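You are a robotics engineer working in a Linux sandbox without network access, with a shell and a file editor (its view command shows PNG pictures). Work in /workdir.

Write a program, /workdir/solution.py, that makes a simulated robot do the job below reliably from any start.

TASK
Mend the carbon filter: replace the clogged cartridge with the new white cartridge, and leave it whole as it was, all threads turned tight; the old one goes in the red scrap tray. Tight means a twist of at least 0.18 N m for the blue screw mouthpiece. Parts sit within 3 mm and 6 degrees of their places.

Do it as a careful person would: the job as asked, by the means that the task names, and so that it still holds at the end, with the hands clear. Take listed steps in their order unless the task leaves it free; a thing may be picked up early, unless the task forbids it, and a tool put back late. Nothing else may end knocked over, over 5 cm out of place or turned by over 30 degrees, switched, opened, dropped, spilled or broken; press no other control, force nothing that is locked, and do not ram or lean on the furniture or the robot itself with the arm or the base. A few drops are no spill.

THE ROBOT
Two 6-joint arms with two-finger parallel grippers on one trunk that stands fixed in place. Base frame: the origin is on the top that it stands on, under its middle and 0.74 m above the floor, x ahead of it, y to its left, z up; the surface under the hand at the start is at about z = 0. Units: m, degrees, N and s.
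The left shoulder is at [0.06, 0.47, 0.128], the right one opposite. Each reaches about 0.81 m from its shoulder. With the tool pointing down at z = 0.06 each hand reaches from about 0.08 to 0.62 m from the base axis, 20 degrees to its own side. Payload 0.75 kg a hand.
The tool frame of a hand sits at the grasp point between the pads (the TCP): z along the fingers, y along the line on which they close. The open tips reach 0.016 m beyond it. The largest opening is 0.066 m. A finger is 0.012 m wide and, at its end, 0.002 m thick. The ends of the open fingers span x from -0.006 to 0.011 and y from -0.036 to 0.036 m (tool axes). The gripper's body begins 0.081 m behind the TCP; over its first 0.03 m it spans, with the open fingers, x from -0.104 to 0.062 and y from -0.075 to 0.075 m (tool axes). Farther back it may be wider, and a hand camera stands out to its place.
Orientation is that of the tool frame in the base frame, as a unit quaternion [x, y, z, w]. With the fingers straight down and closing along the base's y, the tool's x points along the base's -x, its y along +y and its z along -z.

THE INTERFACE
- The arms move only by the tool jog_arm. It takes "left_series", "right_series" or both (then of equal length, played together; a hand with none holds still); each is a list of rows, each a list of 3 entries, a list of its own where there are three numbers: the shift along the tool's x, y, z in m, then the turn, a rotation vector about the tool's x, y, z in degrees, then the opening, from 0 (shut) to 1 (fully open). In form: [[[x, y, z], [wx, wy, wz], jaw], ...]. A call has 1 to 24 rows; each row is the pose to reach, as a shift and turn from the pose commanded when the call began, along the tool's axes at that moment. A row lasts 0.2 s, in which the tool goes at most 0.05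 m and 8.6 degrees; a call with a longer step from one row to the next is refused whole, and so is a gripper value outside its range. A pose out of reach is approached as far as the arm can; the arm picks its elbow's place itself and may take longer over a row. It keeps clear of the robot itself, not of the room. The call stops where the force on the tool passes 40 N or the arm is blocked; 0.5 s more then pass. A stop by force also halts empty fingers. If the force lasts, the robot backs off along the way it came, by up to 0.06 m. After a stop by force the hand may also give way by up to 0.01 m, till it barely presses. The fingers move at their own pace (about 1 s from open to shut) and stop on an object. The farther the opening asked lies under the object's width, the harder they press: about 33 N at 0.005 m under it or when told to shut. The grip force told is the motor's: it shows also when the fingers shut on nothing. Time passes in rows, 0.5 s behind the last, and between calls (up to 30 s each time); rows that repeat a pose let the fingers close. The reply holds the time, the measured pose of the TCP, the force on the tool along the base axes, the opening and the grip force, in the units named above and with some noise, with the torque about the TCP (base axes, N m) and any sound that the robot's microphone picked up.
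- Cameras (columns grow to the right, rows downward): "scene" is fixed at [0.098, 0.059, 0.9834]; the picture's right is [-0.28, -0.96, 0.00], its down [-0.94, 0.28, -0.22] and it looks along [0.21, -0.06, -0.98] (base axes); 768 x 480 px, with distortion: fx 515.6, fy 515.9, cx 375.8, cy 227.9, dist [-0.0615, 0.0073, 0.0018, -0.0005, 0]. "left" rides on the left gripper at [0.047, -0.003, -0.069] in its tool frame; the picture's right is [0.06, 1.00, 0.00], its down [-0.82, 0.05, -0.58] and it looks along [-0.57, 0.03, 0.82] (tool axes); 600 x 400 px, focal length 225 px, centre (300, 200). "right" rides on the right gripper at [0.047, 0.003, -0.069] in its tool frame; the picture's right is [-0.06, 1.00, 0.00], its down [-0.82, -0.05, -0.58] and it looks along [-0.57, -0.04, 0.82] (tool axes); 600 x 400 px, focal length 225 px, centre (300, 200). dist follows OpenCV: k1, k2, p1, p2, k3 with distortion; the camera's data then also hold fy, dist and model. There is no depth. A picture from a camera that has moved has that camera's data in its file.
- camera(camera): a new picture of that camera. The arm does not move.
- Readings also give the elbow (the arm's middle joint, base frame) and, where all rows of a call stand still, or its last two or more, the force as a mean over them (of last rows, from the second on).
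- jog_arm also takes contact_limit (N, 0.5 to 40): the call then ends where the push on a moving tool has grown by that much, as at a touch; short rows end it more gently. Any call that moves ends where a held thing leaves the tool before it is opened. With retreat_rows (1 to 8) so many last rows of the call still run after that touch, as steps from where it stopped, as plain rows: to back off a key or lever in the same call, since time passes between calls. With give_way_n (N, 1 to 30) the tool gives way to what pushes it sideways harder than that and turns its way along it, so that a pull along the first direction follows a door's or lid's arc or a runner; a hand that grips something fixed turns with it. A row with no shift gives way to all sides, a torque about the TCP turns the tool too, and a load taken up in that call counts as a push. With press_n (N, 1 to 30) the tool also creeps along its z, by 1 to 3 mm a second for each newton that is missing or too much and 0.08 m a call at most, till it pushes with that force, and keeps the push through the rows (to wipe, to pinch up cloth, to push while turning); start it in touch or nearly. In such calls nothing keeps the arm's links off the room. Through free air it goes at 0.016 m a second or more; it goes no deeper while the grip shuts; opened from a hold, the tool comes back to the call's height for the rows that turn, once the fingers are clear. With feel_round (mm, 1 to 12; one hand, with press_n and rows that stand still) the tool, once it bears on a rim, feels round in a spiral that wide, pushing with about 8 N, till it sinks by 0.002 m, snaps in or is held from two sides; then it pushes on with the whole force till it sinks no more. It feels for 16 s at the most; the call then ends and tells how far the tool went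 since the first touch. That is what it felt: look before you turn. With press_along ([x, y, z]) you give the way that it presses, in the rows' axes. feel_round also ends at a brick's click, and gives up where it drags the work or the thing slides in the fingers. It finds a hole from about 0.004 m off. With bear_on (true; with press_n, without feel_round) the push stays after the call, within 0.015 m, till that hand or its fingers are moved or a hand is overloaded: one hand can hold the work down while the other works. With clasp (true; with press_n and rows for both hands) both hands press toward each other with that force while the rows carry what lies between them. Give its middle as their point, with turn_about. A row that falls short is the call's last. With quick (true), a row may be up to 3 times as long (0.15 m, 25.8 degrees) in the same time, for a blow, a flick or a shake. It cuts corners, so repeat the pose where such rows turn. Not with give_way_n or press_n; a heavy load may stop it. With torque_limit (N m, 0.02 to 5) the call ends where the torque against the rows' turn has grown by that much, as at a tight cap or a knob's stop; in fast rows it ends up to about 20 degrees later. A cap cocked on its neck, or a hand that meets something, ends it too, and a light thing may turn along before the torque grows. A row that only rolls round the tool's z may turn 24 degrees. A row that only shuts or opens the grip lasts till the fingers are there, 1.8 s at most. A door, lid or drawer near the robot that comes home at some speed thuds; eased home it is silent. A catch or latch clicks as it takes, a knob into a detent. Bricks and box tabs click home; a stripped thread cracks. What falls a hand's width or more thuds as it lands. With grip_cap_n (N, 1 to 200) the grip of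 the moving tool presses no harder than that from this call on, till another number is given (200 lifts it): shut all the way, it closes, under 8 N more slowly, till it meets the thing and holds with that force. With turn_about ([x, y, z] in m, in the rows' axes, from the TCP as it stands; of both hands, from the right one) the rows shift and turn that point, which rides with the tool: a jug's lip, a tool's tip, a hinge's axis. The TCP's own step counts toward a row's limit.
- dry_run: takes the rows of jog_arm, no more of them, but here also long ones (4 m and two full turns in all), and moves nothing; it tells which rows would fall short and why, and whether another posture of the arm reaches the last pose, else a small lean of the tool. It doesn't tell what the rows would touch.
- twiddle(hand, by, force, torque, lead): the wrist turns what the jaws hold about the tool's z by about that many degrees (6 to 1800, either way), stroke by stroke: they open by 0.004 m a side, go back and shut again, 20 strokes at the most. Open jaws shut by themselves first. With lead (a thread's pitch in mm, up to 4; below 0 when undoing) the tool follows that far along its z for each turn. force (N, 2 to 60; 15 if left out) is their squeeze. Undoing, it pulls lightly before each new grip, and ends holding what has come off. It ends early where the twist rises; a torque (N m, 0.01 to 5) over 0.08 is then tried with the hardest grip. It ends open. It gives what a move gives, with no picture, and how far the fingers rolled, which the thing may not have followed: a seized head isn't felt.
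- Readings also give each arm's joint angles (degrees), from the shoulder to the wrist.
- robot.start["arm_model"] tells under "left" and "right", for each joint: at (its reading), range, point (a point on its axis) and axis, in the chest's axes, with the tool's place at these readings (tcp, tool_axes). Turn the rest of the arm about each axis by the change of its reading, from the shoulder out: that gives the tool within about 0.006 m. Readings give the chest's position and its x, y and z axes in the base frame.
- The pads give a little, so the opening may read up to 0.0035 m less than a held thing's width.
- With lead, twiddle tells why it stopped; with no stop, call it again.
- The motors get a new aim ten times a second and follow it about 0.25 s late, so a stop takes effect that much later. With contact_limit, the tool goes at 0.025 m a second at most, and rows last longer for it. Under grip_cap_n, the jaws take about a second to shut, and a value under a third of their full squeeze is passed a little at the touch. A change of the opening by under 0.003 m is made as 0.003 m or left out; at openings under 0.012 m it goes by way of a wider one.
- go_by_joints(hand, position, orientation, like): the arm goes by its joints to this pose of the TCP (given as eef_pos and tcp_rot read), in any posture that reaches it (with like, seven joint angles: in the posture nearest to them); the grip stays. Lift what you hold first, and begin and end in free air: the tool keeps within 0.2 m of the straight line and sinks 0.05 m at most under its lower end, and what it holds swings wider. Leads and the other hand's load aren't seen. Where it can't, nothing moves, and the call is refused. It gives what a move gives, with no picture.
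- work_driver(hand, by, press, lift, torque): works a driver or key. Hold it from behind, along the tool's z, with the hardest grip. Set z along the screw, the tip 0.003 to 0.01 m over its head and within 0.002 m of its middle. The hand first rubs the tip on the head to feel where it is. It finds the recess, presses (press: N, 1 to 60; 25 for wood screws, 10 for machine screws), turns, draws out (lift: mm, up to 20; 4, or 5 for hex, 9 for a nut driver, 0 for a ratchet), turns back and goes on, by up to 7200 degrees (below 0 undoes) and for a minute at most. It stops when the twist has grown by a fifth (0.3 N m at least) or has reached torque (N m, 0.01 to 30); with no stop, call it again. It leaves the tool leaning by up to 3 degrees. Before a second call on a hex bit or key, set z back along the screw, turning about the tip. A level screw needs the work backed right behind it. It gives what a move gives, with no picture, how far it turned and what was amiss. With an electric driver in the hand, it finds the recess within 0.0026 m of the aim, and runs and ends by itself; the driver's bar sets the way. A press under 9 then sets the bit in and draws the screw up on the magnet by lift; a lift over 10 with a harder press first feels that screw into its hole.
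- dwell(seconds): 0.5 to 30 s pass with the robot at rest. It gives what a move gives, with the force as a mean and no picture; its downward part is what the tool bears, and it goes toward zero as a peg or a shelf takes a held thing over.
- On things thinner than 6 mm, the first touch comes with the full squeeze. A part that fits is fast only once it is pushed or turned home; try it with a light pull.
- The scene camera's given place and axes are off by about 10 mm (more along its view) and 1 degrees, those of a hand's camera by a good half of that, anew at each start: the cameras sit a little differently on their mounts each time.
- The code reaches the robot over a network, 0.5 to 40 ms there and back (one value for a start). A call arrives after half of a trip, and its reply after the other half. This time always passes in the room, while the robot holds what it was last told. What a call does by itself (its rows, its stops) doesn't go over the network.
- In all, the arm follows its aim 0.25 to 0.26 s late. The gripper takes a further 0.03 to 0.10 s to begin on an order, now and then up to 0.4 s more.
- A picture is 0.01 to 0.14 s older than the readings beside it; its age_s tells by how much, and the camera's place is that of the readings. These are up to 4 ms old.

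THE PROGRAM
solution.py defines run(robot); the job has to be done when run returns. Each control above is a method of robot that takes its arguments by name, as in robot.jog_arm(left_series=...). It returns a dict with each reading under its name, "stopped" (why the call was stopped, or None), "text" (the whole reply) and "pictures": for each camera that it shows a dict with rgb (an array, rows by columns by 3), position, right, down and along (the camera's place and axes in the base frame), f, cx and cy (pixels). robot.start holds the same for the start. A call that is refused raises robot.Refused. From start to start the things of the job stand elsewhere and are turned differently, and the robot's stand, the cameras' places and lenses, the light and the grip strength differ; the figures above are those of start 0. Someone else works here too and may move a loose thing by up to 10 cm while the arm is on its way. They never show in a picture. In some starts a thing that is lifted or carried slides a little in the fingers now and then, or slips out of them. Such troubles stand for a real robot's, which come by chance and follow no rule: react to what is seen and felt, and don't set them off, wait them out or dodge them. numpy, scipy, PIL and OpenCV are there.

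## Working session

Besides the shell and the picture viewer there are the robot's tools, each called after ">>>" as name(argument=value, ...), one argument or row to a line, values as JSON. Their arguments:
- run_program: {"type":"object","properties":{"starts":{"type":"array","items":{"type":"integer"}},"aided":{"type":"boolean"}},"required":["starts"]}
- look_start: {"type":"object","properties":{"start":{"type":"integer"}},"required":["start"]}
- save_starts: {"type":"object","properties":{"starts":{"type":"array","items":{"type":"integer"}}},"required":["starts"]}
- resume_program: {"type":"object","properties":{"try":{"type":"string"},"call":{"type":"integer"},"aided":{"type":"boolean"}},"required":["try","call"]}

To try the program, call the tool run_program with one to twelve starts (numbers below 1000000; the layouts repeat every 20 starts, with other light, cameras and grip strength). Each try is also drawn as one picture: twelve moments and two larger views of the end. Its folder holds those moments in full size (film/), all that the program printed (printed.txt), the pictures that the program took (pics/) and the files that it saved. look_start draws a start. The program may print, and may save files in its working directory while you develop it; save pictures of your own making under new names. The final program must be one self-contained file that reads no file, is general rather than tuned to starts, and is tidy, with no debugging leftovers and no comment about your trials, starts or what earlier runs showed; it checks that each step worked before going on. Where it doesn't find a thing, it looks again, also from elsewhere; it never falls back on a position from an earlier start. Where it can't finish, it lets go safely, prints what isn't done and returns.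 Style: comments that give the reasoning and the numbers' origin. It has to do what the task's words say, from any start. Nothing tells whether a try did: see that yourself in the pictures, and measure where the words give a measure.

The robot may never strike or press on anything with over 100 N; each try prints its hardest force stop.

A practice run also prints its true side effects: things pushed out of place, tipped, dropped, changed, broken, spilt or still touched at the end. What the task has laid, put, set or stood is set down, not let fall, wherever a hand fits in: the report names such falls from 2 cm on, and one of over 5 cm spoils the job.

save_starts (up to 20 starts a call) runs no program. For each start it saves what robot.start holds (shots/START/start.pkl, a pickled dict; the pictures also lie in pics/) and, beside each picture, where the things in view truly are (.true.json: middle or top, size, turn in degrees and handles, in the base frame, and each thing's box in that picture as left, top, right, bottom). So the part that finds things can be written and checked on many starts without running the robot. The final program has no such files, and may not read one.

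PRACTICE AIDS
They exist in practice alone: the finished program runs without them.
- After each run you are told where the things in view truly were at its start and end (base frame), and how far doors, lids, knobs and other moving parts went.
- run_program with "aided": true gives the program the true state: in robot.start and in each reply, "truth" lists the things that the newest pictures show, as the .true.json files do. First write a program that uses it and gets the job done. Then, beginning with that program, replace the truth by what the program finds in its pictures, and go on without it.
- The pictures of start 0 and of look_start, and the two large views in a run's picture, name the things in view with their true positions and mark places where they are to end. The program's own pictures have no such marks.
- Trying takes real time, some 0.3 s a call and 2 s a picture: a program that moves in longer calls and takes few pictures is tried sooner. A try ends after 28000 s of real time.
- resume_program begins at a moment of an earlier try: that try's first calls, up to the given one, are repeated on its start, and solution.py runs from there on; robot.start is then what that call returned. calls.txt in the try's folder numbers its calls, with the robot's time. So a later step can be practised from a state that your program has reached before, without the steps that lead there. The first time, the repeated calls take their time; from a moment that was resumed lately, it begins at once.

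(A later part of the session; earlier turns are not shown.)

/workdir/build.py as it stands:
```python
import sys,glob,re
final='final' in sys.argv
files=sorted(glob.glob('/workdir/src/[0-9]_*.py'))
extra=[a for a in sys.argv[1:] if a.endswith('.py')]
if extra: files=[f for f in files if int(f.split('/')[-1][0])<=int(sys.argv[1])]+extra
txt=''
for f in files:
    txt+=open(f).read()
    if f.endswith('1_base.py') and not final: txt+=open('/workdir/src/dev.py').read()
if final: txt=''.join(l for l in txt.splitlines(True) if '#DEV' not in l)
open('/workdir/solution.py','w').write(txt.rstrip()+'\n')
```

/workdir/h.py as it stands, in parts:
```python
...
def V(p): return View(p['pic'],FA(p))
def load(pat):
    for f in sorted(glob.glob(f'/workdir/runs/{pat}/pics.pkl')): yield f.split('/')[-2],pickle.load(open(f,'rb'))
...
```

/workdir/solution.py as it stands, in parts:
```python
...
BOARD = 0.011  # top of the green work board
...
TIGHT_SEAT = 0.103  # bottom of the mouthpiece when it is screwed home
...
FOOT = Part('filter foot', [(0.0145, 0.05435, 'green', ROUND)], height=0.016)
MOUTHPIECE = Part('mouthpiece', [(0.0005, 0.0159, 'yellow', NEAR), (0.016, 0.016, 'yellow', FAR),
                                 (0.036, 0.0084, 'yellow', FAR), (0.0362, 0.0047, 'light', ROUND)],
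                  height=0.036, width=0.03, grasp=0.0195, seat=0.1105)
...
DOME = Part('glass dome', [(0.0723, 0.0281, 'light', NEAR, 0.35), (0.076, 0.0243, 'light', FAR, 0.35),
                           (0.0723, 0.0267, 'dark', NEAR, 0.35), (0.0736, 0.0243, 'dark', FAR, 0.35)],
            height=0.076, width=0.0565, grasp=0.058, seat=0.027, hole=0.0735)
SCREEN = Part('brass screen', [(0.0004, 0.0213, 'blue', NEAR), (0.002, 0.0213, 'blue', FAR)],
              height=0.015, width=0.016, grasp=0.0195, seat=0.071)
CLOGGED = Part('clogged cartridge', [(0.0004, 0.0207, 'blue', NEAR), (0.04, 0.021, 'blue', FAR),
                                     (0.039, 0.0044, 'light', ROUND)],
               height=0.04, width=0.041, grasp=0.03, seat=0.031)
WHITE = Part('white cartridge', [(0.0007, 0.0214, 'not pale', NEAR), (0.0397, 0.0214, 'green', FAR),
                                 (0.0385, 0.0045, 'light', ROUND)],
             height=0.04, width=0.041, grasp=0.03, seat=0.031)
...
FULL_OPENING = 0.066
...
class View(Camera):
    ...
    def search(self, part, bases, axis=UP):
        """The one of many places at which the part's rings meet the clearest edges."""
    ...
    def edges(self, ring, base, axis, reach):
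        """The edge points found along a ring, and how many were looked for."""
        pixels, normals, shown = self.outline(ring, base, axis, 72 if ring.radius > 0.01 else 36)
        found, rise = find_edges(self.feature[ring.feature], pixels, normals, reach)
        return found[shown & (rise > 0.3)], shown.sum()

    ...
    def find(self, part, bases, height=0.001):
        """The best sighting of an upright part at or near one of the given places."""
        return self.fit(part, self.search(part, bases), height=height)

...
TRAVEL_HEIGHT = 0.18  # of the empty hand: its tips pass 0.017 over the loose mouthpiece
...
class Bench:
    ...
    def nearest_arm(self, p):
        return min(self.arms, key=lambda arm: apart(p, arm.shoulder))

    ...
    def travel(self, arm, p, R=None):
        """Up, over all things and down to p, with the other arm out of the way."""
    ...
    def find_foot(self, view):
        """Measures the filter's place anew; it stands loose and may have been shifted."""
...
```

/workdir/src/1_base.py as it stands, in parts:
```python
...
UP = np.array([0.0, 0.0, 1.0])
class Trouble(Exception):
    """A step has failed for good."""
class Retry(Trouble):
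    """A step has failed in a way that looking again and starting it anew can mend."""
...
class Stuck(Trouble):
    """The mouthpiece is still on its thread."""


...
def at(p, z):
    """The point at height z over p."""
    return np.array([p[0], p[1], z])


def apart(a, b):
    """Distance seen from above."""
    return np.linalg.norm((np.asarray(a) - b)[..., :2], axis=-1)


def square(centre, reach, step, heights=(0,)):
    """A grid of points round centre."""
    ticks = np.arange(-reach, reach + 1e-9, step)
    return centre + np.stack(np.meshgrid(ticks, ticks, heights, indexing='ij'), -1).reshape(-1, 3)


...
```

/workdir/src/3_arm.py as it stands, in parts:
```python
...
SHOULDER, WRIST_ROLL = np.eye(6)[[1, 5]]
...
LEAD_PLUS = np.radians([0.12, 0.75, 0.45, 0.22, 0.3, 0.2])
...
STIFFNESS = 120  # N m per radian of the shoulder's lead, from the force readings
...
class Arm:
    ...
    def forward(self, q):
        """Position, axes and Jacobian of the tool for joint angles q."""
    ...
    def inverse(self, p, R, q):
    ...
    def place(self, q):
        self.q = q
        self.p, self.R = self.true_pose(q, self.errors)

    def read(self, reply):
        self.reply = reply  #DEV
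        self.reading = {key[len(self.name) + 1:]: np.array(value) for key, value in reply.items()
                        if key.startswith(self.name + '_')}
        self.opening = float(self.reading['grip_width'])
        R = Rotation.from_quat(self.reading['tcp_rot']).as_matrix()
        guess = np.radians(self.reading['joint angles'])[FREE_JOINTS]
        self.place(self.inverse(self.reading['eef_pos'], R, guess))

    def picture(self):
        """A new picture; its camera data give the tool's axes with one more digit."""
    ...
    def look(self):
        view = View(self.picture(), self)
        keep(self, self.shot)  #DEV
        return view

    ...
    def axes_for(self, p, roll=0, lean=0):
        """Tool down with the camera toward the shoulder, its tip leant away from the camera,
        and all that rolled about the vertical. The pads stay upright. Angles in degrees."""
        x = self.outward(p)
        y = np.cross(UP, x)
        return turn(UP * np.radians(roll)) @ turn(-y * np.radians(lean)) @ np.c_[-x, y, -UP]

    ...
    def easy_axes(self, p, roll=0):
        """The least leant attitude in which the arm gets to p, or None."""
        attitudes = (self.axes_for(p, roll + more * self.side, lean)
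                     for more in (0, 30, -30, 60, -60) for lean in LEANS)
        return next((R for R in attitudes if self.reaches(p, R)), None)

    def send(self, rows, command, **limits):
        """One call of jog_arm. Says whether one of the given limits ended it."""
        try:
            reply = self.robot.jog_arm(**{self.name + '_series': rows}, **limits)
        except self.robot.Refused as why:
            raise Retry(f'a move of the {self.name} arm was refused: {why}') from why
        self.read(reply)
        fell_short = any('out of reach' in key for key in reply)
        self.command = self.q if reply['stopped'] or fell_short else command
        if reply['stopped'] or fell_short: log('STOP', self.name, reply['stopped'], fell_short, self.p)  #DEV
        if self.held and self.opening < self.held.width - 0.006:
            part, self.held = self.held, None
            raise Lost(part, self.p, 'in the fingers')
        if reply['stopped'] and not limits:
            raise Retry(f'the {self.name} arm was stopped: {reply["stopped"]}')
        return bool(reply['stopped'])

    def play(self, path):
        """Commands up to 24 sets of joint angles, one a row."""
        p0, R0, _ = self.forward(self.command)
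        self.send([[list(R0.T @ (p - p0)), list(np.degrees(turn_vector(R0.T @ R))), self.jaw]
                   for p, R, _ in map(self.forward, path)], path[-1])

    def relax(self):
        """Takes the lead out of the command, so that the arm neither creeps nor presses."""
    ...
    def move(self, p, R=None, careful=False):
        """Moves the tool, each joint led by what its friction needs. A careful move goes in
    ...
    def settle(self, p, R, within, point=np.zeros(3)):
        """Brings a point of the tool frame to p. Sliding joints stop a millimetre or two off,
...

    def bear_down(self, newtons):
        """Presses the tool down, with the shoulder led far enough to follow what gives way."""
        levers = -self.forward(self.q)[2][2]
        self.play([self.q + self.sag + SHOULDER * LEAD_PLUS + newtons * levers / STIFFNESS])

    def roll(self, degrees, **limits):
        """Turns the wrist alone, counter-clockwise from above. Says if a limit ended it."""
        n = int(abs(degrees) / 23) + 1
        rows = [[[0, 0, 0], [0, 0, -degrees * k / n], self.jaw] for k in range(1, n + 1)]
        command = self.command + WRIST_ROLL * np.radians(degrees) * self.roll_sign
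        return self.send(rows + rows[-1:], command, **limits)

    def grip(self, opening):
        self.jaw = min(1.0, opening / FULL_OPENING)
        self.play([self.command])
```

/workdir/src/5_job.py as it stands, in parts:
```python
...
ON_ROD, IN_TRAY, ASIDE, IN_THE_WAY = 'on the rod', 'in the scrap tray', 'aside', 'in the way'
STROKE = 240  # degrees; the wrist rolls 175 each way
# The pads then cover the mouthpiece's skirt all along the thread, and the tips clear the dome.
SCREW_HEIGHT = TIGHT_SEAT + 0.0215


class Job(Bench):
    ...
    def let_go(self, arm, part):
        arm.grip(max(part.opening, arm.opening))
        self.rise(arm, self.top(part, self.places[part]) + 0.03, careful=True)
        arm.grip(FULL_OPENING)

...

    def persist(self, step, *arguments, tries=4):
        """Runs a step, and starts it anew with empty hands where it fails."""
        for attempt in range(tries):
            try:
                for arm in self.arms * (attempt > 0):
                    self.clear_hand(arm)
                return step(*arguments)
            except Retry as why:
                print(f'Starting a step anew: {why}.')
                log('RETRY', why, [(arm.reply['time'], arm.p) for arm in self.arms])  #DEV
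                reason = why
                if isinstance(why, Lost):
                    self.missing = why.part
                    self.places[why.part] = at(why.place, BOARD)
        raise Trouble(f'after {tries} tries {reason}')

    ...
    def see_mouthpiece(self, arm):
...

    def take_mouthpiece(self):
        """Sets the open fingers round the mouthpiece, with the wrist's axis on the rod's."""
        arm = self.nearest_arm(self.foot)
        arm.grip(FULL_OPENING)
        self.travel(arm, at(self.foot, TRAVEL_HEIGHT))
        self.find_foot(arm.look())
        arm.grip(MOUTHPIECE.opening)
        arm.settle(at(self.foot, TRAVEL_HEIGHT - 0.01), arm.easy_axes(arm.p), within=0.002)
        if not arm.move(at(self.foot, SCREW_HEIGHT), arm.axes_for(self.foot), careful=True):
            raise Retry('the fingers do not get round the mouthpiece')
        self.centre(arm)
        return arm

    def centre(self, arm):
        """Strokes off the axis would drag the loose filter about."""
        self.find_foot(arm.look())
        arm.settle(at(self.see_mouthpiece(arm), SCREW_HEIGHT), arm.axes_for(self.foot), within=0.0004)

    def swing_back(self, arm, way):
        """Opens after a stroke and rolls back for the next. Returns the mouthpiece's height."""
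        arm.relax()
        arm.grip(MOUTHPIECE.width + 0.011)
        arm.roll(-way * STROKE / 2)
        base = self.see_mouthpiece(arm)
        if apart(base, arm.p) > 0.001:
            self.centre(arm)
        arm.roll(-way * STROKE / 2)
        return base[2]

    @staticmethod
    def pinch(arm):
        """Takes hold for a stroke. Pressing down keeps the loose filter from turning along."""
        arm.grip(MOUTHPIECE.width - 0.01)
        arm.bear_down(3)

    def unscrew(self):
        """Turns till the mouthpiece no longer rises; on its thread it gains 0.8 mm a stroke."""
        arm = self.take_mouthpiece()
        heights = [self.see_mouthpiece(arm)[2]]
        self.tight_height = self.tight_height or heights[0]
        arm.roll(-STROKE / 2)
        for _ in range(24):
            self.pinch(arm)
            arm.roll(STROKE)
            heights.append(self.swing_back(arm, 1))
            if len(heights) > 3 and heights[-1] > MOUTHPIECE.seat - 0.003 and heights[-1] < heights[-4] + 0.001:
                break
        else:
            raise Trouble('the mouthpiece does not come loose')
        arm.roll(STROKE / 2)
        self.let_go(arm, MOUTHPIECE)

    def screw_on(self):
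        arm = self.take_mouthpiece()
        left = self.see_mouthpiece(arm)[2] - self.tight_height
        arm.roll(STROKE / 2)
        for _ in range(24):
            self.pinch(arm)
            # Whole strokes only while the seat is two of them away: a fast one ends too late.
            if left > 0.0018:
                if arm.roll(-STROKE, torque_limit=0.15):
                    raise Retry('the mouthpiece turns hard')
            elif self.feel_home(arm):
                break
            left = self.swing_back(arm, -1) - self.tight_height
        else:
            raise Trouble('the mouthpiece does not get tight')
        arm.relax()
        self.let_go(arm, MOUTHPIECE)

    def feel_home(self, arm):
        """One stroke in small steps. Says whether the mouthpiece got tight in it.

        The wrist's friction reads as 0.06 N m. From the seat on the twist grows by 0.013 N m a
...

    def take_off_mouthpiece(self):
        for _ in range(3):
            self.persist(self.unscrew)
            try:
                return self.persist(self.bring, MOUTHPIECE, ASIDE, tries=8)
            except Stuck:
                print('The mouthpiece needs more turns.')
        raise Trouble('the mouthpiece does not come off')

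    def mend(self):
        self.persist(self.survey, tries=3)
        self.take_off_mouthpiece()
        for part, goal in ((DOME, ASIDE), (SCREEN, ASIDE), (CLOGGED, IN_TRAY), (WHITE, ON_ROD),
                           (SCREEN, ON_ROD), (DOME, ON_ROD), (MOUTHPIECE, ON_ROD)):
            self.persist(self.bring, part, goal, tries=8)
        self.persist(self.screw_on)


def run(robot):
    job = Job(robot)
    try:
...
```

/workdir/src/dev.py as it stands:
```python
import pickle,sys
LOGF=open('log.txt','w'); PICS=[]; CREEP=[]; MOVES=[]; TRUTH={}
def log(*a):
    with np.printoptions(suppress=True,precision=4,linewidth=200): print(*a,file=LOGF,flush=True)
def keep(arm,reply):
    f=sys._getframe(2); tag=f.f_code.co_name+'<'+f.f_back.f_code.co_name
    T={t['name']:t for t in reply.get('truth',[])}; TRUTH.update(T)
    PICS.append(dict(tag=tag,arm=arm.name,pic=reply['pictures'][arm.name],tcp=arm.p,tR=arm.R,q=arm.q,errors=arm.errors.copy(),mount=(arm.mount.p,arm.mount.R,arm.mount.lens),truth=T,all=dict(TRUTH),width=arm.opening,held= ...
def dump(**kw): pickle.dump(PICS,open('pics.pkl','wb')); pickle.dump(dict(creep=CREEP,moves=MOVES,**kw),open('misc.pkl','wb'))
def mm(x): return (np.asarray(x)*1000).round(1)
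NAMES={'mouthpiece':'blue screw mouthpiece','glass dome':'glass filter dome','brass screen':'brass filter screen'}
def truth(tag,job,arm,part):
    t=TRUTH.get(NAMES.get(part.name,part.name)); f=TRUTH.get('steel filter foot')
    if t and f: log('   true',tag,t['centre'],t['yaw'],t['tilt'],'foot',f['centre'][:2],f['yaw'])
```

```bash
cd /workdir && for d in runs/02[79]*; do echo $d $(grep -E "^  (sink|entered)" $d/log.txt | sed 's/  */ /g' | awk '/sink/{printf "%s/%s/%s", $2,$3,$4; next} {printf "%s  ", substr($2,1,1)}'); done; python3 - <<'EOF'
import pickle,numpy as np
np.set_printoptions(suppress=True,precision=2,linewidth=200)
M=pickle.load(open('/workdir/runs/029_start54/misc.pkl','rb'))
C=[c for c in M['creep'] if 730<c[1]<1150]
for c in C[:48]:
    print(c[0][0],int(c[1]),'push',np.degrees(c[2][:3]),'moved',np.degrees((c[5]-c[4])[:3]),'sag',np.degrees(c[3][:3]),'miss',c[6][:3]*1000)
EOF
```

```text
runs/027_start0 10.1/10.0/10.6w 9.5/12.0/13.1b 10.8/14.0/15.1g 9.7/20.0/9.1m
runs/027_start1 9.9/16.0/12.5w 10.5/12.0/11.5b 11.4/8.0/12.0b 9.2/10.0/10.4g 10.3/20.0/9.9m
runs/027_start11 7.4/10.0/10.2w 16.5/16.0/17.8b 9.3/12.0/12.2g 10.2/20.0/9.9m
runs/027_start13 10.1/18.0/8.9w 8.9/8.0/9.4b 10.5/14.0/14.3g 10.2/20.0/9.9m
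runs/027_start14
runs/027_start4 10.1/10.0/12.1w 9.2/8.0/10.1b 10.3/12.0/11.1g 9.8/20.0/9.2m
runs/029_start42 10.3/12.0/11.2w 10.2/14.0/15.6b 10.3/12.0/11.69.4/14.0/11.0g 9.6/18.0/8.9m
runs/029_start44 10.2/14.0/13.3w 13.5/16.0/17.1b 10.0/12.0/12.0g 10.2/20.0/9.7m
runs/029_start51 6.4/10.0/7.8w 9.8/16.0/5.7b 10.1/10.0/10.6b 10.6/10.0/10.8g 10.6/20.0/9.8m
runs/029_start54 9.8/16.0/6.1w 9.9/16.0/6.0w 10.6/14.0/13.9w 10.5/12.0/12.0b 10.0/14.0/10.7g 10.2/10.0/10.2m
l 752 push [-0.09  0.56  0.34] moved [-0.01  0.03 -0.15] sag [ 0.01 -0.12 -0.47] miss [-0.64  4.48 -7.72]
l 760 push [-0.09  0.56  0.34] moved [-0.06  0.14 -0.29] sag [ 0.04 -0.15 -0.27] miss [-0.65  3.58 -7.88]
l 768 push [-0.09  0.56  0.34] moved [-0.09  0.06  0.06] sag [ 0.09  0.05 -0.13] miss [-0.78  2.38 -7.06]
l 776 push [-0.09  0.56  0.34] moved [0.02 0.15 0.03] sag [0.04 0.01 0.04] miss [-0.7   0.89 -5.52]
l 784 push [0.04 0.56 0.34] moved [-0.    0.18  0.03] sag [ 0.07 -0.1   0.21] miss [-1.22  0.11 -3.7 ]
l 793 push [0.09 0.56 0.34] moved [0.08 0.08 0.32] sag [0.01 0.02 0.09] miss [-0.12 -0.09 -1.28]
l 813 push [-0.    0.53  0.34] moved [-0.07  0.13 -0.43] sag [ 0.07 -0.45  0.29] miss [-1.04  0.82 -3.19]
l 821 push [0.09 0.56 0.34] moved [ 0.03  0.09 -0.1 ] sag [ 0.08 -0.35  0.49] miss [-0.34  0.52 -2.87]
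l 830 push [0.05 0.56 0.33] moved [-0.02  0.1   0.32] sag [ 0.13 -0.26  0.37] miss [-0.16 -0.17 -0.35]
r 893 push [-0.09 -0.03  0.34] moved [ 0.18 -0.06  0.48] sag [-0.    0.05 -0.31] miss [ 3.77 -3.78  1.1 ]
r 901 push [-0.09 -0.54 -0.11] moved [-0.11 -0.14 -0.14] sag [ 0.05  0.08 -0.23] miss [ 3.42 -4.56 -0.25]
r 910 push [-0.09 -0.02  0.17] moved [0.04 0.01 0.17] sag [-0.    0.04 -0.3 ] miss [ 3.45 -4.89  0.57]
r 918 push [-0.09 -0.56  0.16] moved [-0.01 -0.06 -0.04] sag [-0.03 -0.14 -0.16] miss [ 3.55 -4.78  0.07]
r 926 push [-0.09 -0.1   0.1 ] moved [-0.11 -0.04  0.07] sag [ 0.02 -0.09 -0.16] miss [ 3.64 -4.06  0.16]
r 934 push [-0.09  0.21 -0.07] moved [-0.   -0.04 -0.12] sag [-0.03  0.13 -0.08] miss [ 3.31 -3.85 -0.56]
r 942 push [-0.09  0.56  0.02] moved [-0.05  0.1   0.07] sag [-0.01  0.21 -0.14] miss [ 3.7  -3.13  0.23]
r 950 push [-0.09  0.36 -0.18] moved [-0.01  0.04 -0.05] sag [-0.06  0.32 -0.2 ] miss [ 3.28 -3.05  0.21]
r 958 push [-0.09  0.36 -0.19] moved [ 0.    0.15 -0.12] sag [-0.11  0.14 -0.19] miss [ 2.51 -3.78  0.42]
r 966 push [-0.09 -0.53  0.13] moved [-0.07 -0.12 -0.14] sag [-0.06  0.15  0.01] miss [ 2.85 -2.72 -0.81]
r 974 push [-0.09  0.56  0.05] moved [-0.07  0.36 -0.07] sag [-0.02 -0.19  0.11] miss [ 1.22 -2.17  0.64]
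r 982 push [-0.09 -0.56  0.08] moved [-0.02 -0.17  0.02] sag [-0.04 -0.1   0.14] miss [ 2.08 -1.22 -0.08]
r 991 push [-0.09  0.28 -0.09] moved [-0.03  0.03 -0.1 ] sag [-0.06 -0.01  0.19] miss [ 1.36 -1.14 -0.4 ]
r 999 push [-0.09  0.26  0.04] moved [0.04 0.01 0.07] sag [-0.11  0.11  0.14] miss [ 1.44 -0.75 -0.03]
r 1017 push [-0.09  0.56  0.26] moved [0.08 0.26 0.22] sag [-0.17 -0.37  0.07] miss [ 0.05 -1.38  0.56]
r 1026 push [-0.09 -0.56  0.17] moved [ 0.04 -0.15 -0.02] sag [-0.22 -0.33  0.19] miss [ 0.42 -1.25 -0.25]
r 1034 push [-0.09  0.28  0.01] moved [0.03 0.04 0.1 ] sag [-0.27 -0.25  0.09] miss [ 0.79 -0.65  0.33]
r 1042 push [-0.09  0.11 -0.15] moved [-0.03 -0.02 -0.03] sag [-0.28 -0.13  0.03] miss [ 0.68 -0.44  0.12]
r 1083 push [ 0.09 -0.48 -0.34] moved [-0.24 -0.07 -0.02] sag [-0.18 -0.19 -0.29] miss [-3.48  3.36  1.3 ]
r 1091 push [ 0.09 -0.23 -0.28] moved [-0.06 -0.02 -0.28] sag [-0.12 -0.27 -0.16] miss [-4.55  2.72 -0.39]
r 1099 push [ 0.09 -0.17  0.23] moved [ 0.01 -0.   -0.06] sag [-0.09 -0.37  0.04] miss [-4.12  3.21 -0.7 ]
r 1107 push [0.09 0.03 0.2 ] moved [ 0.01 -0.01  0.16] sag [-0.04 -0.34 -0.01] miss [-3.91  3.44  0.1 ]
r 1115 push [ 0.09 -0.01 -0.02] moved [ 0.04  0.04 -0.29] sag [-0.05 -0.45  0.2 ] miss [-4.24  2.33 -1.09]
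r 1123 push [0.09 0.01 0.34] moved [-0.02  0.05 -0.01] sag [ 0.01 -0.56  0.4 ] miss [-3.13  2.14 -0.74]
r 1132 push [ 0.09 -0.11  0.3 ] moved [ 0.04 -0.04  0.34] sag [ 0.   -0.53  0.23] miss [-2.51  2.25  0.76]
r 1140 push [ 0.09 -0.18 -0.13] moved [ 0.09 -0.03 -0.2 ] sag [-0.05 -0.56  0.35] miss [-2.14  1.39 -0.53]
r 1148 push [ 0.09 -0.01  0.18] moved [ 0.01 -0.06  0.3 ] sag [-0.02 -0.43  0.16] miss [-1.62  1.82  0.57]
```

```bash
cd /workdir && python3 - <<'EOF'
import pickle,numpy as np,glob
np.set_printoptions(suppress=True,precision=2,linewidth=220)
# per run and arm: regress miss+sag (needed extra lead) on direction for long moves
for f in sorted(glob.glob('runs/029*/misc.pkl'))+sorted(glob.glob('runs/027_start1[13]/misc.pkl')):
    M=pickle.load(open(f,'rb'))['moves']
    for a in ('left','right'):
        m=[x for x in M if x[0]==a]
        D=np.degrees([x[2] for x in m]); E=np.degrees([x[3] for x in m]); C=np.array([x[1] for x in m])
        S=np.degrees([np.zeros(6)]+[x[5] for x in m[:-1]])
        out=[]
        for j in (0,1,2,4):
            k=(abs(D[:,j])>0.5)&~C
            y=(E+S)[k,j]; d=np.sign(D[k,j])
            if (d>0).sum()>2 and (d<0).sum()>2: out.append('j%d fr%+.2f sag%+.2f sd%.2f/%.2f'%(j,(np.median(y[d>0])-np.median(y[d<0]))/2,(np.median(y[d>0])+np.median(y[d<0]))/2,np.r_[y[d>0]-np.median(y[d>0]),y[d<0]-np.median(y[d<0])].std(),E[k,j].std()))
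        print(f[5:16],a[0],len(m),' | '.join(out))
M=pickle.load(open('runs/029_start54/misc.pkl','rb'))['moves']
m=[x for x in M if x[0]=='right']
print(' '.join('%s%.1f:%.2f(%.2f)'%('c'*x[1],np.degrees(x[2][0]),np.degrees(x[3][0]),np.degrees(x[5][0])) for x in m[50:95]))
EOF
```

```text
029_start42 l 98 j0 fr-0.03 sag-0.05 sd0.27/0.31 | j1 fr-0.07 sag+0.05 sd0.49/0.52 | j2 fr-0.02 sag+0.02 sd0.49/0.50 | j4 fr-0.13 sag-0.14 sd0.36/0.40
029_start42 r 57 j0 fr-0.22 sag+0.08 sd0.34/0.45 | j1 fr-0.20 sag+0.10 sd0.29/0.45 | j2 fr-0.04 sag-0.14 sd0.38/0.47 | j4 fr-0.08 sag+0.13 sd0.28/0.33
029_start44 l 55 j0 fr-0.15 sag+0.05 sd0.37/0.48 | j1 fr-0.19 sag+0.15 sd0.62/0.87 | j2 fr-0.13 sag-0.08 sd1.03/1.05 | j4 fr-0.21 sag-0.14 sd0.54/0.56
029_start44 r 87 j0 fr-0.07 sag+0.03 sd0.26/0.31 | j1 fr-0.18 sag-0.11 sd0.29/0.39 | j2 fr-0.09 sag-0.01 sd0.37/0.44 | j4 fr-0.09 sag+0.01 sd0.31/0.40
029_start51 l 103 j0 fr+0.00 sag+0.10 sd0.29/0.34 | j1 fr-0.11 sag-0.14 sd0.52/0.48 | j2 fr+0.00 sag+0.38 sd0.67/0.72 | j4 fr-0.05 sag-0.25 sd0.43/0.47
029_start51 r 65 j0 fr-0.24 sag+0.24 sd0.22/0.32 | j1 fr-0.16 sag-0.00 sd0.48/0.58 | j2 fr-0.29 sag+0.03 sd0.80/0.96 | j4 fr-0.13 sag-0.09 sd0.48/0.56
029_start54 l 31 j0 fr-0.34 sag+0.42 sd0.36/0.45 | j1 fr-0.11 sag+0.23 sd0.51/0.57 | j2 fr+0.00 sag-0.31 sd0.69/0.86 | j4 fr-0.06 sag-0.10 sd0.41/0.50
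029_start54 r 137 j0 fr-0.04 sag-0.02 sd0.22/0.25 | j1 fr-0.21 sag-0.13 sd0.43/0.43 | j2 fr-0.11 sag+0.07 sd0.58/0.67 | j4 fr-0.07 sag-0.11 sd0.42/0.47
027_start11 l 107 j0 fr-0.03 sag+0.06 sd0.23/0.25 | j1 fr-0.27 sag-0.17 sd0.54/0.59 | j2 fr-0.16 sag-0.01 sd1.02/1.05 | j4 fr-0.05 sag-0.04 sd0.63/0.64
027_start11 r 43 j0 fr-0.10 sag+0.01 sd0.27/0.32 | j1 fr-0.15 sag+0.20 sd0.38/0.50 | j2 fr-0.27 sag-0.56 sd0.70/0.91 | j4 fr-0.12 sag+0.14 sd0.59/0.67
027_start13 l 74 j0 fr-0.13 sag+0.05 sd0.29/0.37 | j1 fr-0.24 sag+0.05 sd0.33/0.44 | j2 fr-0.14 sag-0.12 sd0.34/0.46 | j4 fr-0.08 sag+0.13 sd0.23/0.32
027_start13 r 56 j0 fr-0.11 sag+0.10 sd0.40/0.50 | j1 fr-0.09 sag+0.26 sd0.31/0.34 | j2 fr-0.13 sag-0.28 sd0.28/0.31 | j4 fr-0.14 sag+0.18 sd0.22/0.30
0.0:-0.02(-0.15) c-0.1:0.22(-0.15) c0.3:-0.07(-0.09) 7.8:0.08(-0.06) -1.6:0.05(-0.06) c0.0:0.02(-0.06) c0.0:0.01(-0.06) c0.0:0.04(-0.06) 1.2:-0.33(-0.06) -35.8:0.27(0.08) 19.9:-0.06(0.05) 0.0:-0.47(0.05) -0.3:-0.87(0.05) -0.9:-0.30(0.05) -0.3:-0.60(0.05) c-0.3:-0.07(-0.11) -0.1:-0.18(-0.11) c-0.2:0.38(-0.28) 0.0:-0.32(-0.28) 8.6:0.14(-0.23) 0.1:0.11(-0.23) 0.1:0.14(-0.23) 0.1:0.12(-0.23) c0.1:0.17(-0.23) 0.2:0.43(-0.23) 0.4:0.60(-0.23) 0.6:0.44(-0.23) c0.4:0.14(-0.02) 0.2:-0.10(-0.02) c-0.1:-0.14(-0.07) -0.2:-0.06(-0.07) 0.0:-0.08(-0.07) c0.0:-0.03(-0.11) 0.0:-0.02(-0.11) c0.0:0.01(-0.11) 0.0:-0.02(-0.11) c0.0:-0.06(-0.13) c0.0:-0.09(-0.13) c0.0:0.08(-0.13) 0.0:-0.01(-0.13) 14.8:0.19(-0.03) 0.1:-0.15(-0.03) 0.0:-0.11(-0.03) c-0.2:-0.25(-0.03) c-0.2:-0.13(-0.05)
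```

```bash
cd /workdir && cat > ed.py <<'EOF'
import re
def sub(f,a,b):
    f='/workdir/src/'+f; s=open(f).read(); assert s.count(a)==1,(f,a,s.count(a)); open(f,'w').write(s.replace(a,b))
def rep(f,name,new):
    f='/workdir/src/'+f; s=open(f).read()
    m=re.search(r'(    @staticmethod\n)?    def '+name+r'\(.*?(?=\n    def |\n    @static|\n    # ----|\n\ndef |\n\nclass |\n\Z)',s,re.S); assert m,name
    new=new.strip('\n')
    open(f,'w').write(s[:m.start()]+(new+'\n' if new else '')+s[m.end()+(0 if new else 1):])
EOF
python3 - <<'EOF'
import sys; sys.path.insert(0,'/workdir')
from ed import *
f='3_arm.py'
rep(f,'bear_down','''
    def bear_down(self, newtons):
        """Leads the shoulder so far that it follows what gives way, and presses that much more."""
        levers = -self.forward(self.q)[2][2]
        self.play([self.command + SHOULDER * LEAD_PLUS + newtons * levers / STIFFNESS])
''')
sub(f,'''    def grip(self, opening):''','''    def roll_to(self, degrees):
        self.roll(degrees - np.degrees(self.command[5] + self.errors[5]) * self.roll_sign)

    def grip(self, opening):''')
sub(f,'''        self.place(self.inverse(self.reading['eef_pos'], R, guess))
''','''        self.place(self.inverse(self.reading['eef_pos'], R, guess))
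        READS.append((self.name, reply['time'], self.q, self.forward(self.q)[2], self.reading, sys._getframe(1).f_code.co_name + '<' + sys._getframe(3).f_code.co_name, self.sag.copy(), self.held is not None))  #DEV
''')
sub(f,'''        if reply['stopped'] or fell_short: log(''','''        READS[-1] += (self.command, self.forward(self.command)[:2])  #DEV
        if reply['stopped'] or fell_short: log(''')
sub('dev.py','CREEP=[];','CREEP=[]; READS=[];')
sub('dev.py','creep=CREEP,','creep=CREEP,reads=READS,')
f='5_job.py'
sub(f,'''# The pads then cover the mouthpiece's skirt all along the thread, and the tips clear the dome.
SCREW_HEIGHT = TIGHT_SEAT + 0.0215
''','''SCREW_GRASP = 0.0215  # above the mouthpiece's bottom: the tips stay 0.0055 clear of the dome
''')
rep(f,'take_mouthpiece','''
    def take_mouthpiece(self):
        """Sets the open fingers round the mouthpiece, with the wrist's axis on the rod's."""
        arm = self.nearest_arm(self.foot)
        arm.grip(FULL_OPENING)
        self.travel(arm, at(self.foot, TRAVEL_HEIGHT))
        self.find_foot(arm.look())
        arm.grip(MOUTHPIECE.opening)
        arm.settle(at(self.foot, TRAVEL_HEIGHT - 0.01), arm.easy_axes(arm.p), within=0.002)
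        p = self.see_mouthpiece(arm) + UP * SCREW_GRASP
        if not arm.move(p, arm.axes_for(self.foot), careful=True):
            raise Retry('the fingers do not get round the mouthpiece')
        self.centre(arm)
        return arm
''')
rep(f,'centre','''
    def centre(self, arm):
        """Strokes off the axis would drag the loose filter about."""
        self.find_foot(arm.look())
        arm.settle(self.see_mouthpiece(arm) + UP * SCREW_GRASP, arm.axes_for(self.foot), 0.0004)
''')
rep(f,'swing_back','''
    def next_hold(self, arm, way):
        """Opens, rolls back and pinches the mouthpiece for a stroke that way; 1 undoes.

        Returns the height at which the mouthpiece was seen meanwhile."""
        arm.relax()
        arm.grip(MOUTHPIECE.width + 0.011)
        arm.roll_to(0)
        base = self.see_mouthpiece(arm)
        if apart(base, arm.p) > 0.001 or abs(base[2] + SCREW_GRASP - arm.p[2]) > 0.002:
            self.centre(arm)
        arm.roll_to(-way * STROKE / 2)
        arm.grip(MOUTHPIECE.width - 0.01)
        return base[2]

    def leave_mouthpiece(self, arm):
        arm.relax()
        arm.grip(MOUTHPIECE.opening)
        arm.roll_to(0)
        self.let_go(arm, MOUTHPIECE)
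''')
rep(f,'pinch','')
rep(f,'unscrew','''
    def unscrew(self):
        """Turns till the mouthpiece no longer rises; on its thread it gains 0.8 mm a stroke."""
        arm = self.take_mouthpiece()
        heights = [self.next_hold(arm, 1)]
        self.tight_height = self.tight_height or heights[0]
        arm.bear_down(3)  # or the loose filter would turn along before the thread gives
        for _ in range(24):
            arm.roll(STROKE)
            heights.append(self.next_hold(arm, 1))
            if len(heights) > 3 and MOUTHPIECE.seat - 0.003 < heights[-1] < heights[-4] + 0.001:
                return self.leave_mouthpiece(arm)
        raise Trouble('the mouthpiece does not come loose')
''')
rep(f,'screw_on','''
    def screw_on(self):
        """Turns till the mouthpiece is as low as at first, and tight in two holds running."""
        arm = self.take_mouthpiece()
        was_tight = False
        for _ in range(30):
            left = self.next_hold(arm, -1) - self.tight_height
            # Whole strokes only while the seat is two of them away: a fast one ends too late.
            if left > 0.0018:
                arm.bear_down(0)  # or the thread would lift the filter off the board
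                tight = arm.roll(-STROKE, torque_limit=0.15)
                if tight and was_tight:
                    self.leave_mouthpiece(arm)
                    raise Stuck('the mouthpiece jams before it is home')
            else:
                tight = self.feel_home(arm)
                if tight and was_tight:
                    return self.leave_mouthpiece(arm)
            was_tight = tight
        raise Trouble('the mouthpiece does not get tight')
''')
rep(f,'feel_home','''
    @staticmethod
    def feel_home(arm):
        """One stroke in small steps. Says whether the mouthpiece got tight in it.

        The wrist's friction reads as 0.06 N m and the noise is 0.03, so a mean of 0.3 in two
        readings is well over the 0.18 asked for. From the seat on, the twist grows by 0.013 N m
        a degree."""
        for _ in range(STROKE // 6):
            arm.roll(-6)
            if arm.reading['torque'][2] > 0.17:
                break
        else:
            return False
        twists = [arm.reading['torque'][2]]
        arm.bear_down(3)  # by its own weight the filter stays put only up to about 0.3 N m
        while len(twists) < 8 and np.mean(twists[-2:]) < 0.3:
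            arm.roll(-3)
            twists.append(arm.reading['torque'][2])
        log('  twists', np.array(twists))  #DEV
        return np.mean(twists[-2:]) >= 0.3
''')
rep(f,'take_off_mouthpiece','''
    def take_off_mouthpiece(self):
        for _ in range(3):
            self.persist(self.unscrew)
            try:
                return self.persist(self.bring, MOUTHPIECE, ASIDE)
            except Stuck as why:
                print(f'Unscrewing further: {why}.')
        raise Trouble('the mouthpiece does not come off')

    def put_on_mouthpiece(self):
        for _ in range(3):
            self.persist(self.bring, MOUTHPIECE, ON_ROD)
            try:
                return self.persist(self.screw_on)
            except Stuck as why:
                print(f'Setting it on anew: {why}.')
                self.take_off_mouthpiece()
        raise Trouble('the mouthpiece does not go on')
''')
rep(f,'mend','''
    def mend(self):
        self.persist(self.survey)
        self.take_off_mouthpiece()
        for part, goal in ((DOME, ASIDE), (SCREEN, ASIDE), (CLOGGED, IN_TRAY),
                           (WHITE, ON_ROD), (SCREEN, ON_ROD), (DOME, ON_ROD)):
            self.persist(self.bring, part, goal)
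        self.put_on_mouthpiece()
''')
sub(f,"def persist(self, step, *arguments, tries=4):","def persist(self, step, *arguments):")
sub(f,"for attempt in range(tries):","for attempt in range(TRIES):")
sub(f,"after {tries} tries","after {TRIES} tries")
sub(f,"STROKE = 240 ","TRIES = 6\nSTROKE = 240 ")
sub('1_base.py','"""The mouthpiece is still on its thread."""','"""The mouthpiece is caught on its thread."""')
EOF
python3 build.py; grep -n "SCREW_HEIGHT\|swing_back\|pinch(" solution.py
cat > t16.py <<'EOF'
from h import *
rng=np.random.default_rng(0); A={};B=[]
for run,P in load('029*'):
    for p in P:
        if not p['tag'].startswith(('hole','centre','take_mouth')): continue
        v=V(p); c=at(p['tcp'],BOARD)
        s=v.find(FOOT,square(c,0.008,0.001)); A.setdefault(p['held'],[]).append((s.quality,len(s.edges[0])))
        a=rng.uniform(0,6.28); o=rng.uniform(.03,.1)*np.array([np.cos(a),np.sin(a),0])
        s=v.find(FOOT,square(c+o,0.008,0.001)); B.append((s.quality,len(s.edges[0])))
for k,a in A.items(): print(k,len(a),np.percentile(a,[0,5,50],axis=0).T.ravel())
print('false',np.percentile(B,[50,90,99,100],axis=0).T.ravel())
EOF
python3 t16.py
```

```text
None 42 [ 0.43  0.44  0.54 28.   31.   37.  ]
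white cartridge 28 [ 0.44  0.49  0.58 31.   33.   40.5 ]
brass screen 23 [ 0.53  0.53  0.61 30.   31.1  37.  ]
glass dome 21 [ 0.38  0.39  0.51 24.   26.   34.  ]
mouthpiece 18 [ 0.48  0.49  0.54 30.   30.   34.5 ]
false [ 0.05  0.12  0.22  0.25  3.    6.   13.38 15.  ]
```

>>> run_program(
  starts=[54,51],
  aided=true,
)

```text
start 54: the program ran to its end; ended at 1962 s after 1341 calls; force stops 0; side effects: none; picture: runs/030_start54/film.png
truly, at the start (base frame, m): white cartridge middle [0.267, -0.275, 0.031], turned -29.0 degrees; glass filter dome middle [0.355, -0.098, 0.065], turned -90.0 degrees; blue screw mouthpiece middle [0.355, -0.098, 0.121], turned -90.0 degrees; scrap top [0.315, 0.137, 0.015], turned -90.0 degrees; red scrap tray middle [0.315, 0.137, 0.02], turned -90.0 degrees; steel filter foot middle [0.366, -0.098, 0.064], turned -90.0 degrees; green work board middle [0.465, -0.098, 0.006], turned -90.0 degrees; filter leaflet middle [0.622, -0.098, 0.144], turned -90.0 degrees
truly, at the end (base frame, m): white cartridge middle [0.356, -0.1, 0.051], turned -24.0 degrees; brass filter screen middle [0.356, -0.1, 0.079], turned -94.0 degrees; glass filter dome middle [0.356, -0.099, 0.065], turned -93.0 degrees; blue screw mouthpiece middle [0.355, -0.1, 0.121], turned -13.0 degrees; clogged cartridge middle [0.316, 0.135, 0.035], turned -13.0 degrees; scrap top [0.315, 0.137, 0.015], turned -90.0 degrees; red scrap tray middle [0.315, 0.137, 0.02], turned -90.0 degrees; steel filter foot middle [0.366, -0.101, 0.064], turned -92.0 degrees; green work board middle [0.465, -0.098, 0.006], turned -90.0 degrees; filter leaflet middle [0.622, -0.098, 0.144], turned -90.0 degrees
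The filter is mended.

start 51: the program ran to its end; ended at 3320 s after 2042 calls; force stops 0; side effects: none; picture: runs/030_start51/film.png
truly, at the start (base frame, m): white cartridge middle [0.412, -0.191, 0.031], turned 82.0 degrees; glass filter dome middle [0.355, 0.002, 0.065], turned -90.0 degrees; blue screw mouthpiece middle [0.355, 0.002, 0.121], turned -90.0 degrees; scrap top [0.315, 0.237, 0.015], turned -90.0 degrees; steel filter foot middle [0.366, 0.002, 0.064], turned -90.0 degrees; green work board middle [0.465, 0.002, 0.006], turned -90.0 degrees; red scrap tray middle [0.315, 0.237, 0.02], turned -90.0 degrees; filter leaflet middle [0.622, 0.002, 0.144], turned -90.0 degrees
truly, at the end (base frame, m): glass filter dome middle [0.358, 0.009, 0.065], turned -143.0 degrees; blue screw mouthpiece middle [0.358, 0.01, 0.121], turned 159.0 degrees; clogged cartridge middle [0.32, 0.236, 0.035], turned -120.0 degrees; scrap top [0.315, 0.237, 0.015], turned -90.0 degrees; red scrap tray middle [0.315, 0.237, 0.02], turned -90.0 degrees; steel filter foot middle [0.366, 0.002, 0.064], turned -137.0 degrees; green work board middle [0.465, 0.002, 0.006], turned -90.0 degrees; filter leaflet middle [0.622, 0.002, 0.144], turned -90.0 degrees
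Starting a step anew: the left arm was stopped: stopped in row 12 (left hand): the held thing left the tool; the commanded pose is now the measured one.
Starting a step anew: the filter is not to be seen.
Starting a step anew: the glass dome is not where it was.
Starting a step anew: the glass dome is not where it was.
Starting a step anew: the filter is not to be seen.
The filter is mended.
```

```bash
cd /workdir && python3 rep.py 030; grep -E "true screw" runs/030_start51/log.txt | awk '{printf "%s%s ", $5,$NF}'; echo; grep -B14 -A12 "RETRY the left arm was" runs/030_start51/log.txt | sed 's/  */ /g' | cut -c1-140
```

```text
030_start51 legs 12 creeps 232 entered [ -5.5  -7.4 -10.3  -5.2] [0.26 0.29 0.31] [0.34] filled 23.0
       RETRY the left arm was stopped: stopped in row 12 (left hand): the held thing left the tool; the commanded pose is now the measured one [(668.2, ([ 0.3392, -0.0029, 0.132
       RETRY the filter is not to be seen [(1225.2, ([0.3825, 0.3315, 0.2483])), (1305.6, ([0.3546, 0.0072, 0.1509]))]
       RETRY the glass dome is not where it was [(1943.0, ([ 0.2495, -0.0653, 0.1138])), (1611.8, ([ 0.3782, -0.329 , 0.2536]))]
       look_for glass dome [ 0.2495 -0.0669 0.18 ] [ 0.4764 -0.116 0.0142] 0.58
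       RETRY the glass dome is not where it was [(1965.0, ([0.3821, 0.3321, 0.2487])), (1976.6, ([ 0.4762, -0.1154, 0.1163]))]
       look_for glass dome [ 0.2564 -0.116 0.25 ] [ 0.2489 -0.1318 0.0122] 1.0
       RETRY the filter is not to be seen [(2021.0, ([0.3813, 0.3309, 0.2484])), (2109.7, ([0.3548, 0.0054, 0.1088]))]
030_start54 legs 9 creeps 104 entered [-3.6 -6.8 -8.3 -5.8] [0.2  0.23 0.28 0.33] [0.36] filled 46.6
entered 8 xy 50/90/100 [1.1 2.  2.1] z [-10.3  -8.9  -6.3  -4.7  -3.6] q 
foot 77 xy 50/90/100 [ 0.4  1.5 11.6] z [0. 0. 0. 0. 0.] q [44. 46. 56.]
lower 23 xy 50/90/100 [0.9 2.4 4.7] z [-0.2  0.   0.7  2.2  4.5] q 
place 33 xy 50/90/100 [ 0.4  3.3 16.4] z [-1.1 -0.8 -0.1  1.2  2.1] q [ 8.  49.8 98. ]
settle n [ 2.   9.9 14. ] angle [0.5 0.9 2.2]
0.121]-90.0 0.121]-90.0 0.121]-90.0 0.121]-90.0 0.121]-90.0 0.122]-90.0 0.122]-90.0 0.123]-90.0 0.124]-90.0 0.124]-90.0 0.125]-89.0 0.125]-89.0 0.126]-89.0 0.126]-89.0 0.126]-89.0 0.126]-89.0 0.127]-88.0 0.128]-88.0 0.128]-88.0 0.128]-88.0 0.128]-88.0 0.128]11.0 0.128]11.0 0.128]11.0 0.128]-134.0 0.128]-134.0 0.128]-134.0 0.128]-134.0 0.128]-134.0 0.128]-134.0 0.128]-134.0 0.128]-134.0 0.127]-134.0 0.127]-134.0 0.127]-134.0 0.127]-134.0 0.126]-134.0 0.126]-134.0 0.125]-134.0 0.124]-134.0 0.123]-134.0 0.122]-134.0 0.122]-134.0 0.122]-135.0 0.122]-135.0 0.121]-136.0 0.121]-136.0 0.121]-137.0 
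 true screw [0.354, 0.004, 0.127] 22.0 0 foot [0.366, 0.004] -88.0
 mouth [ 0.2 1.2 110.9] 0.83 129.6
 true screw [0.354, 0.004, 0.128] -99.0 0 foot [0.366, 0.004] -88.0
 foot [-0.2 0.7 0. ] 0.57 39
 mouth [ 0.2 1.2 110.8] 0.82 129.6
 true screw [0.354, 0.004, 0.128] -99.0 0 foot [0.366, 0.004] -88.0
 settle 3 [ 0.7 -0.2 -1.5] [0. 0.4 0.9] 0.28
 mouth [ -1.2 1. 110.8] 0.82 134.9
 true screw [0.354, 0.004, 0.128] 138.0 0 foot [0.366, 0.004] -88.0
 foot [ 0.1 -0.1 0. ] 0.54 38
 mouth [ -1.2 1. 110.8] 0.85 134.9
 true screw [0.354, 0.004, 0.128] 138.0 0 foot [0.366, 0.004] -88.0
 settle 8 [-0.6 0.2 -3.2] [ 0.8 -0.2 1.5] 0.21
STOP left stopped in row 12 (left hand): the held thing left the tool; the commanded pose is now the measured one False [ 0.3392 -0.0029 0.1
RETRY the left arm was stopped: stopped in row 12 (left hand): the held thing left the tool; the commanded pose is now the measured one [(66
 foot [9.5 6.6 0. ] 0.62 38
 settle 4 [-2.5 0.7 1.3] [-1.6 0. -1.6] 2.18
 mouth [ -1.6 1. 110.5] 0.87 171.6
 true screw [0.364, 0.01, 0.128] -129.0 0 foot [0.362, 0.021] 11.0
 foot [-0. -0.3 0. ] 0.56 40
 mouth [ -1.4 -0.1 110.7] 0.84 136.5
 true screw [0.364, 0.01, 0.128] -129.0 0 foot [0.362, 0.021] 11.0
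 settle 3 [-0.9 0.9 -2.6] [ 0.1 -0.1 0.4] 0.5
 mouth [ 0.1 -0.7 110.5] 0.82 132.7
 true screw [0.364, 0.01, 0.128] -129.0 0 foot [0.362, 0.021] 11.0
 mouth [ -1.1 -0.5 110.8] 0.82 131.1
 true screw [0.36, 0.008, 0.128] 93.0 0 foot [0.368, -0.001] -134.0
```

```bash
cd /workdir && cat > t17.py <<'EOF'
import pickle,numpy as np,glob,sys
np.set_printoptions(suppress=True,precision=2,linewidth=220)
R=pickle.load(open(f'runs/{sys.argv[1]}/misc.pkl','rb'))['reads']
t0,t1=float(sys.argv[2]),float(sys.argv[3]); ref=None
for r in R:
    if t0<r[1]<t1:
        rd=r[4]; F=rd.get('mean force',rd['wrist_force']); tau=r[3].T@np.r_[F,rd['torque']]
        if ref is None: ref=r[2].copy(); ref[5]=0; p0=rd['eef_pos']
        print('%.0f'%r[1],r[5][5:15].ljust(10),(rd['eef_pos']-p0)*1000,'dq',np.degrees(r[2]-ref).round(1),'lead',np.degrees(r[8]-r[2])[:5].round(1) if len(r)>8 else '','F',F.round(0),'tz %.2f'%rd['torque'][2],'w%.0f'%(rd['grip_width']*1000))
EOF
python3 t17.py 030_start51 648 669 | sed 's/  */ /g' | tail -14; python3 t17.py 030_start51 565 592 | sed 's/  */ /g'| tail -12
```

```text
653 e<next_hol [0. 0. 0.] dq [ 0. 0. 0. 0. 0. -3.5] lead F [ 8. -12. 3.] tz -0.02 w41
654 settle [-0.1 0. 1.7] dq [ 0. -0.1 -0.2 -0.1 0.1 -3.6] lead [-0. -1.2 0.1 0.1 -0.2] F [-5. 8. -6.] tz 0.04 w41
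662 e<next_hol [-0.2 -0.7 4. ] dq [ 0.1 -0.2 -0.5 -0. 0.3 -3.4] lead F [-2. 4. -4.] tz 0.03 w41
662 settle [-0.8 -0.3 2.2] dq [ 0. -0.1 -0.3 0.1 0.3 -3.4] lead [-0.1 -0.7 0.3 -0.1 -0.4] F [ 7. -11. 5.] tz 0.00 w41
664 roll_to [-0.8 -0.8 4.6] dq [ 0.1 -0.2 -0.5 0.1 0.3 -123.4] lead [-0.1 -0.5 0.5 -0.1 -0.4] F [-6. 9. -4.] tz 0.09 w41
665 grip [-0.6 -0.7 4.6] dq [ 0. -0.2 -0.5 0.1 0.3 -123.4] lead [-0. -0.5 0.5 -0.1 -0.4] F [-1. 1. 0.] tz 0.04 w30
668 unscrew [-9. -7.1 4.5] dq [ 0.9 -0.3 -0.3 0.7 -0.1 106.6] lead [0. 0. 0. 0. 0.] F [-9. 14. -5.] tz 0.05 w20
571 e<next_hol [0. 0. 0.] dq [ 0. 0. 0. 0. 0. -3.4] lead F [ 1. -1. -1.] tz 0.02 w41
572 settle [ 0.1 -0.2 0.1] dq [-0. -0.1 0.2 0.1 -0.2 -3.5] lead [ 0.1 -0.5 0.2 -0. -0.3] F [ 1. -2. 1.] tz -0.01 w41
579 e<next_hol [ 0. -0.8 0.3] dq [ 0. -0.1 0.1 -0. -0.3 -3.4] lead F [ 1. -1. 1.] tz -0.03 w41
580 settle [ 0.1 -0.9 0. ] dq [ 0. -0. 0.1 -0. -0.3 -3.4] lead [-0. -0.7 0.5 -0.1 -0.3] F [ 8. -11. 4.] tz 0.02 w41
582 roll_to [ 0.4 -1.4 -0.9] dq [ 0. -0.1 0.3 0.1 -0.7 -123.5] lead [ 0. -0.7 0.2 -0.2 0.1] F [ 9. -12. 4.] tz 0.02 w41
583 grip [ 0.1 -0.8 -0.4] dq [ 0. -0.2 0.4 0. -0.5 -123.5] lead [ 0. -0.6 0.1 -0.1 -0. ] F [-6. 9. -3.] tz 0.02 w30
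586 unscrew [ 1. -1.4 1.9] dq [ -0. -0.1 -0.3 -0. -0.3 116. ] lead [ 0. -0.7 0.8 -0.1 -0.3] F [ 6. -10. 4.] tz -0.05 w30
587 relax [ 0.9 -1.4 5.1] dq [ 0. -0.1 -0.8 0. 0.2 116. ] lead [ 0. -0.7 1. -0.2 -0.8] F [-9. 13. -6.] tz -0.01 w30
588 grip [ 1.4 -1.3 6.2] dq [ -0. -0.2 -0.9 -0.1 0.2 116. ] lead [ 0. -0.6 1.2 -0.1 -0.9] F [-7. 10. -4.] tz -0.02 w41
590 roll_to [ 1.4 -1.6 3.4] dq [-0. -0.1 -0.5 0. -0.2 -3.5] lead [ 0.1 -0.7 0.7 -0.2 -0.5] F [ 3. -4. 2.] tz 0.01 w41
591 move [-2.1 0.7 0.3] dq [-0. 0.1 -0.2 0.4 0.7 -3.7] lead [ 0. 0. 0.9 -0.1 -0.7] F [-11. 16. -4.] tz 0.04 w41
```

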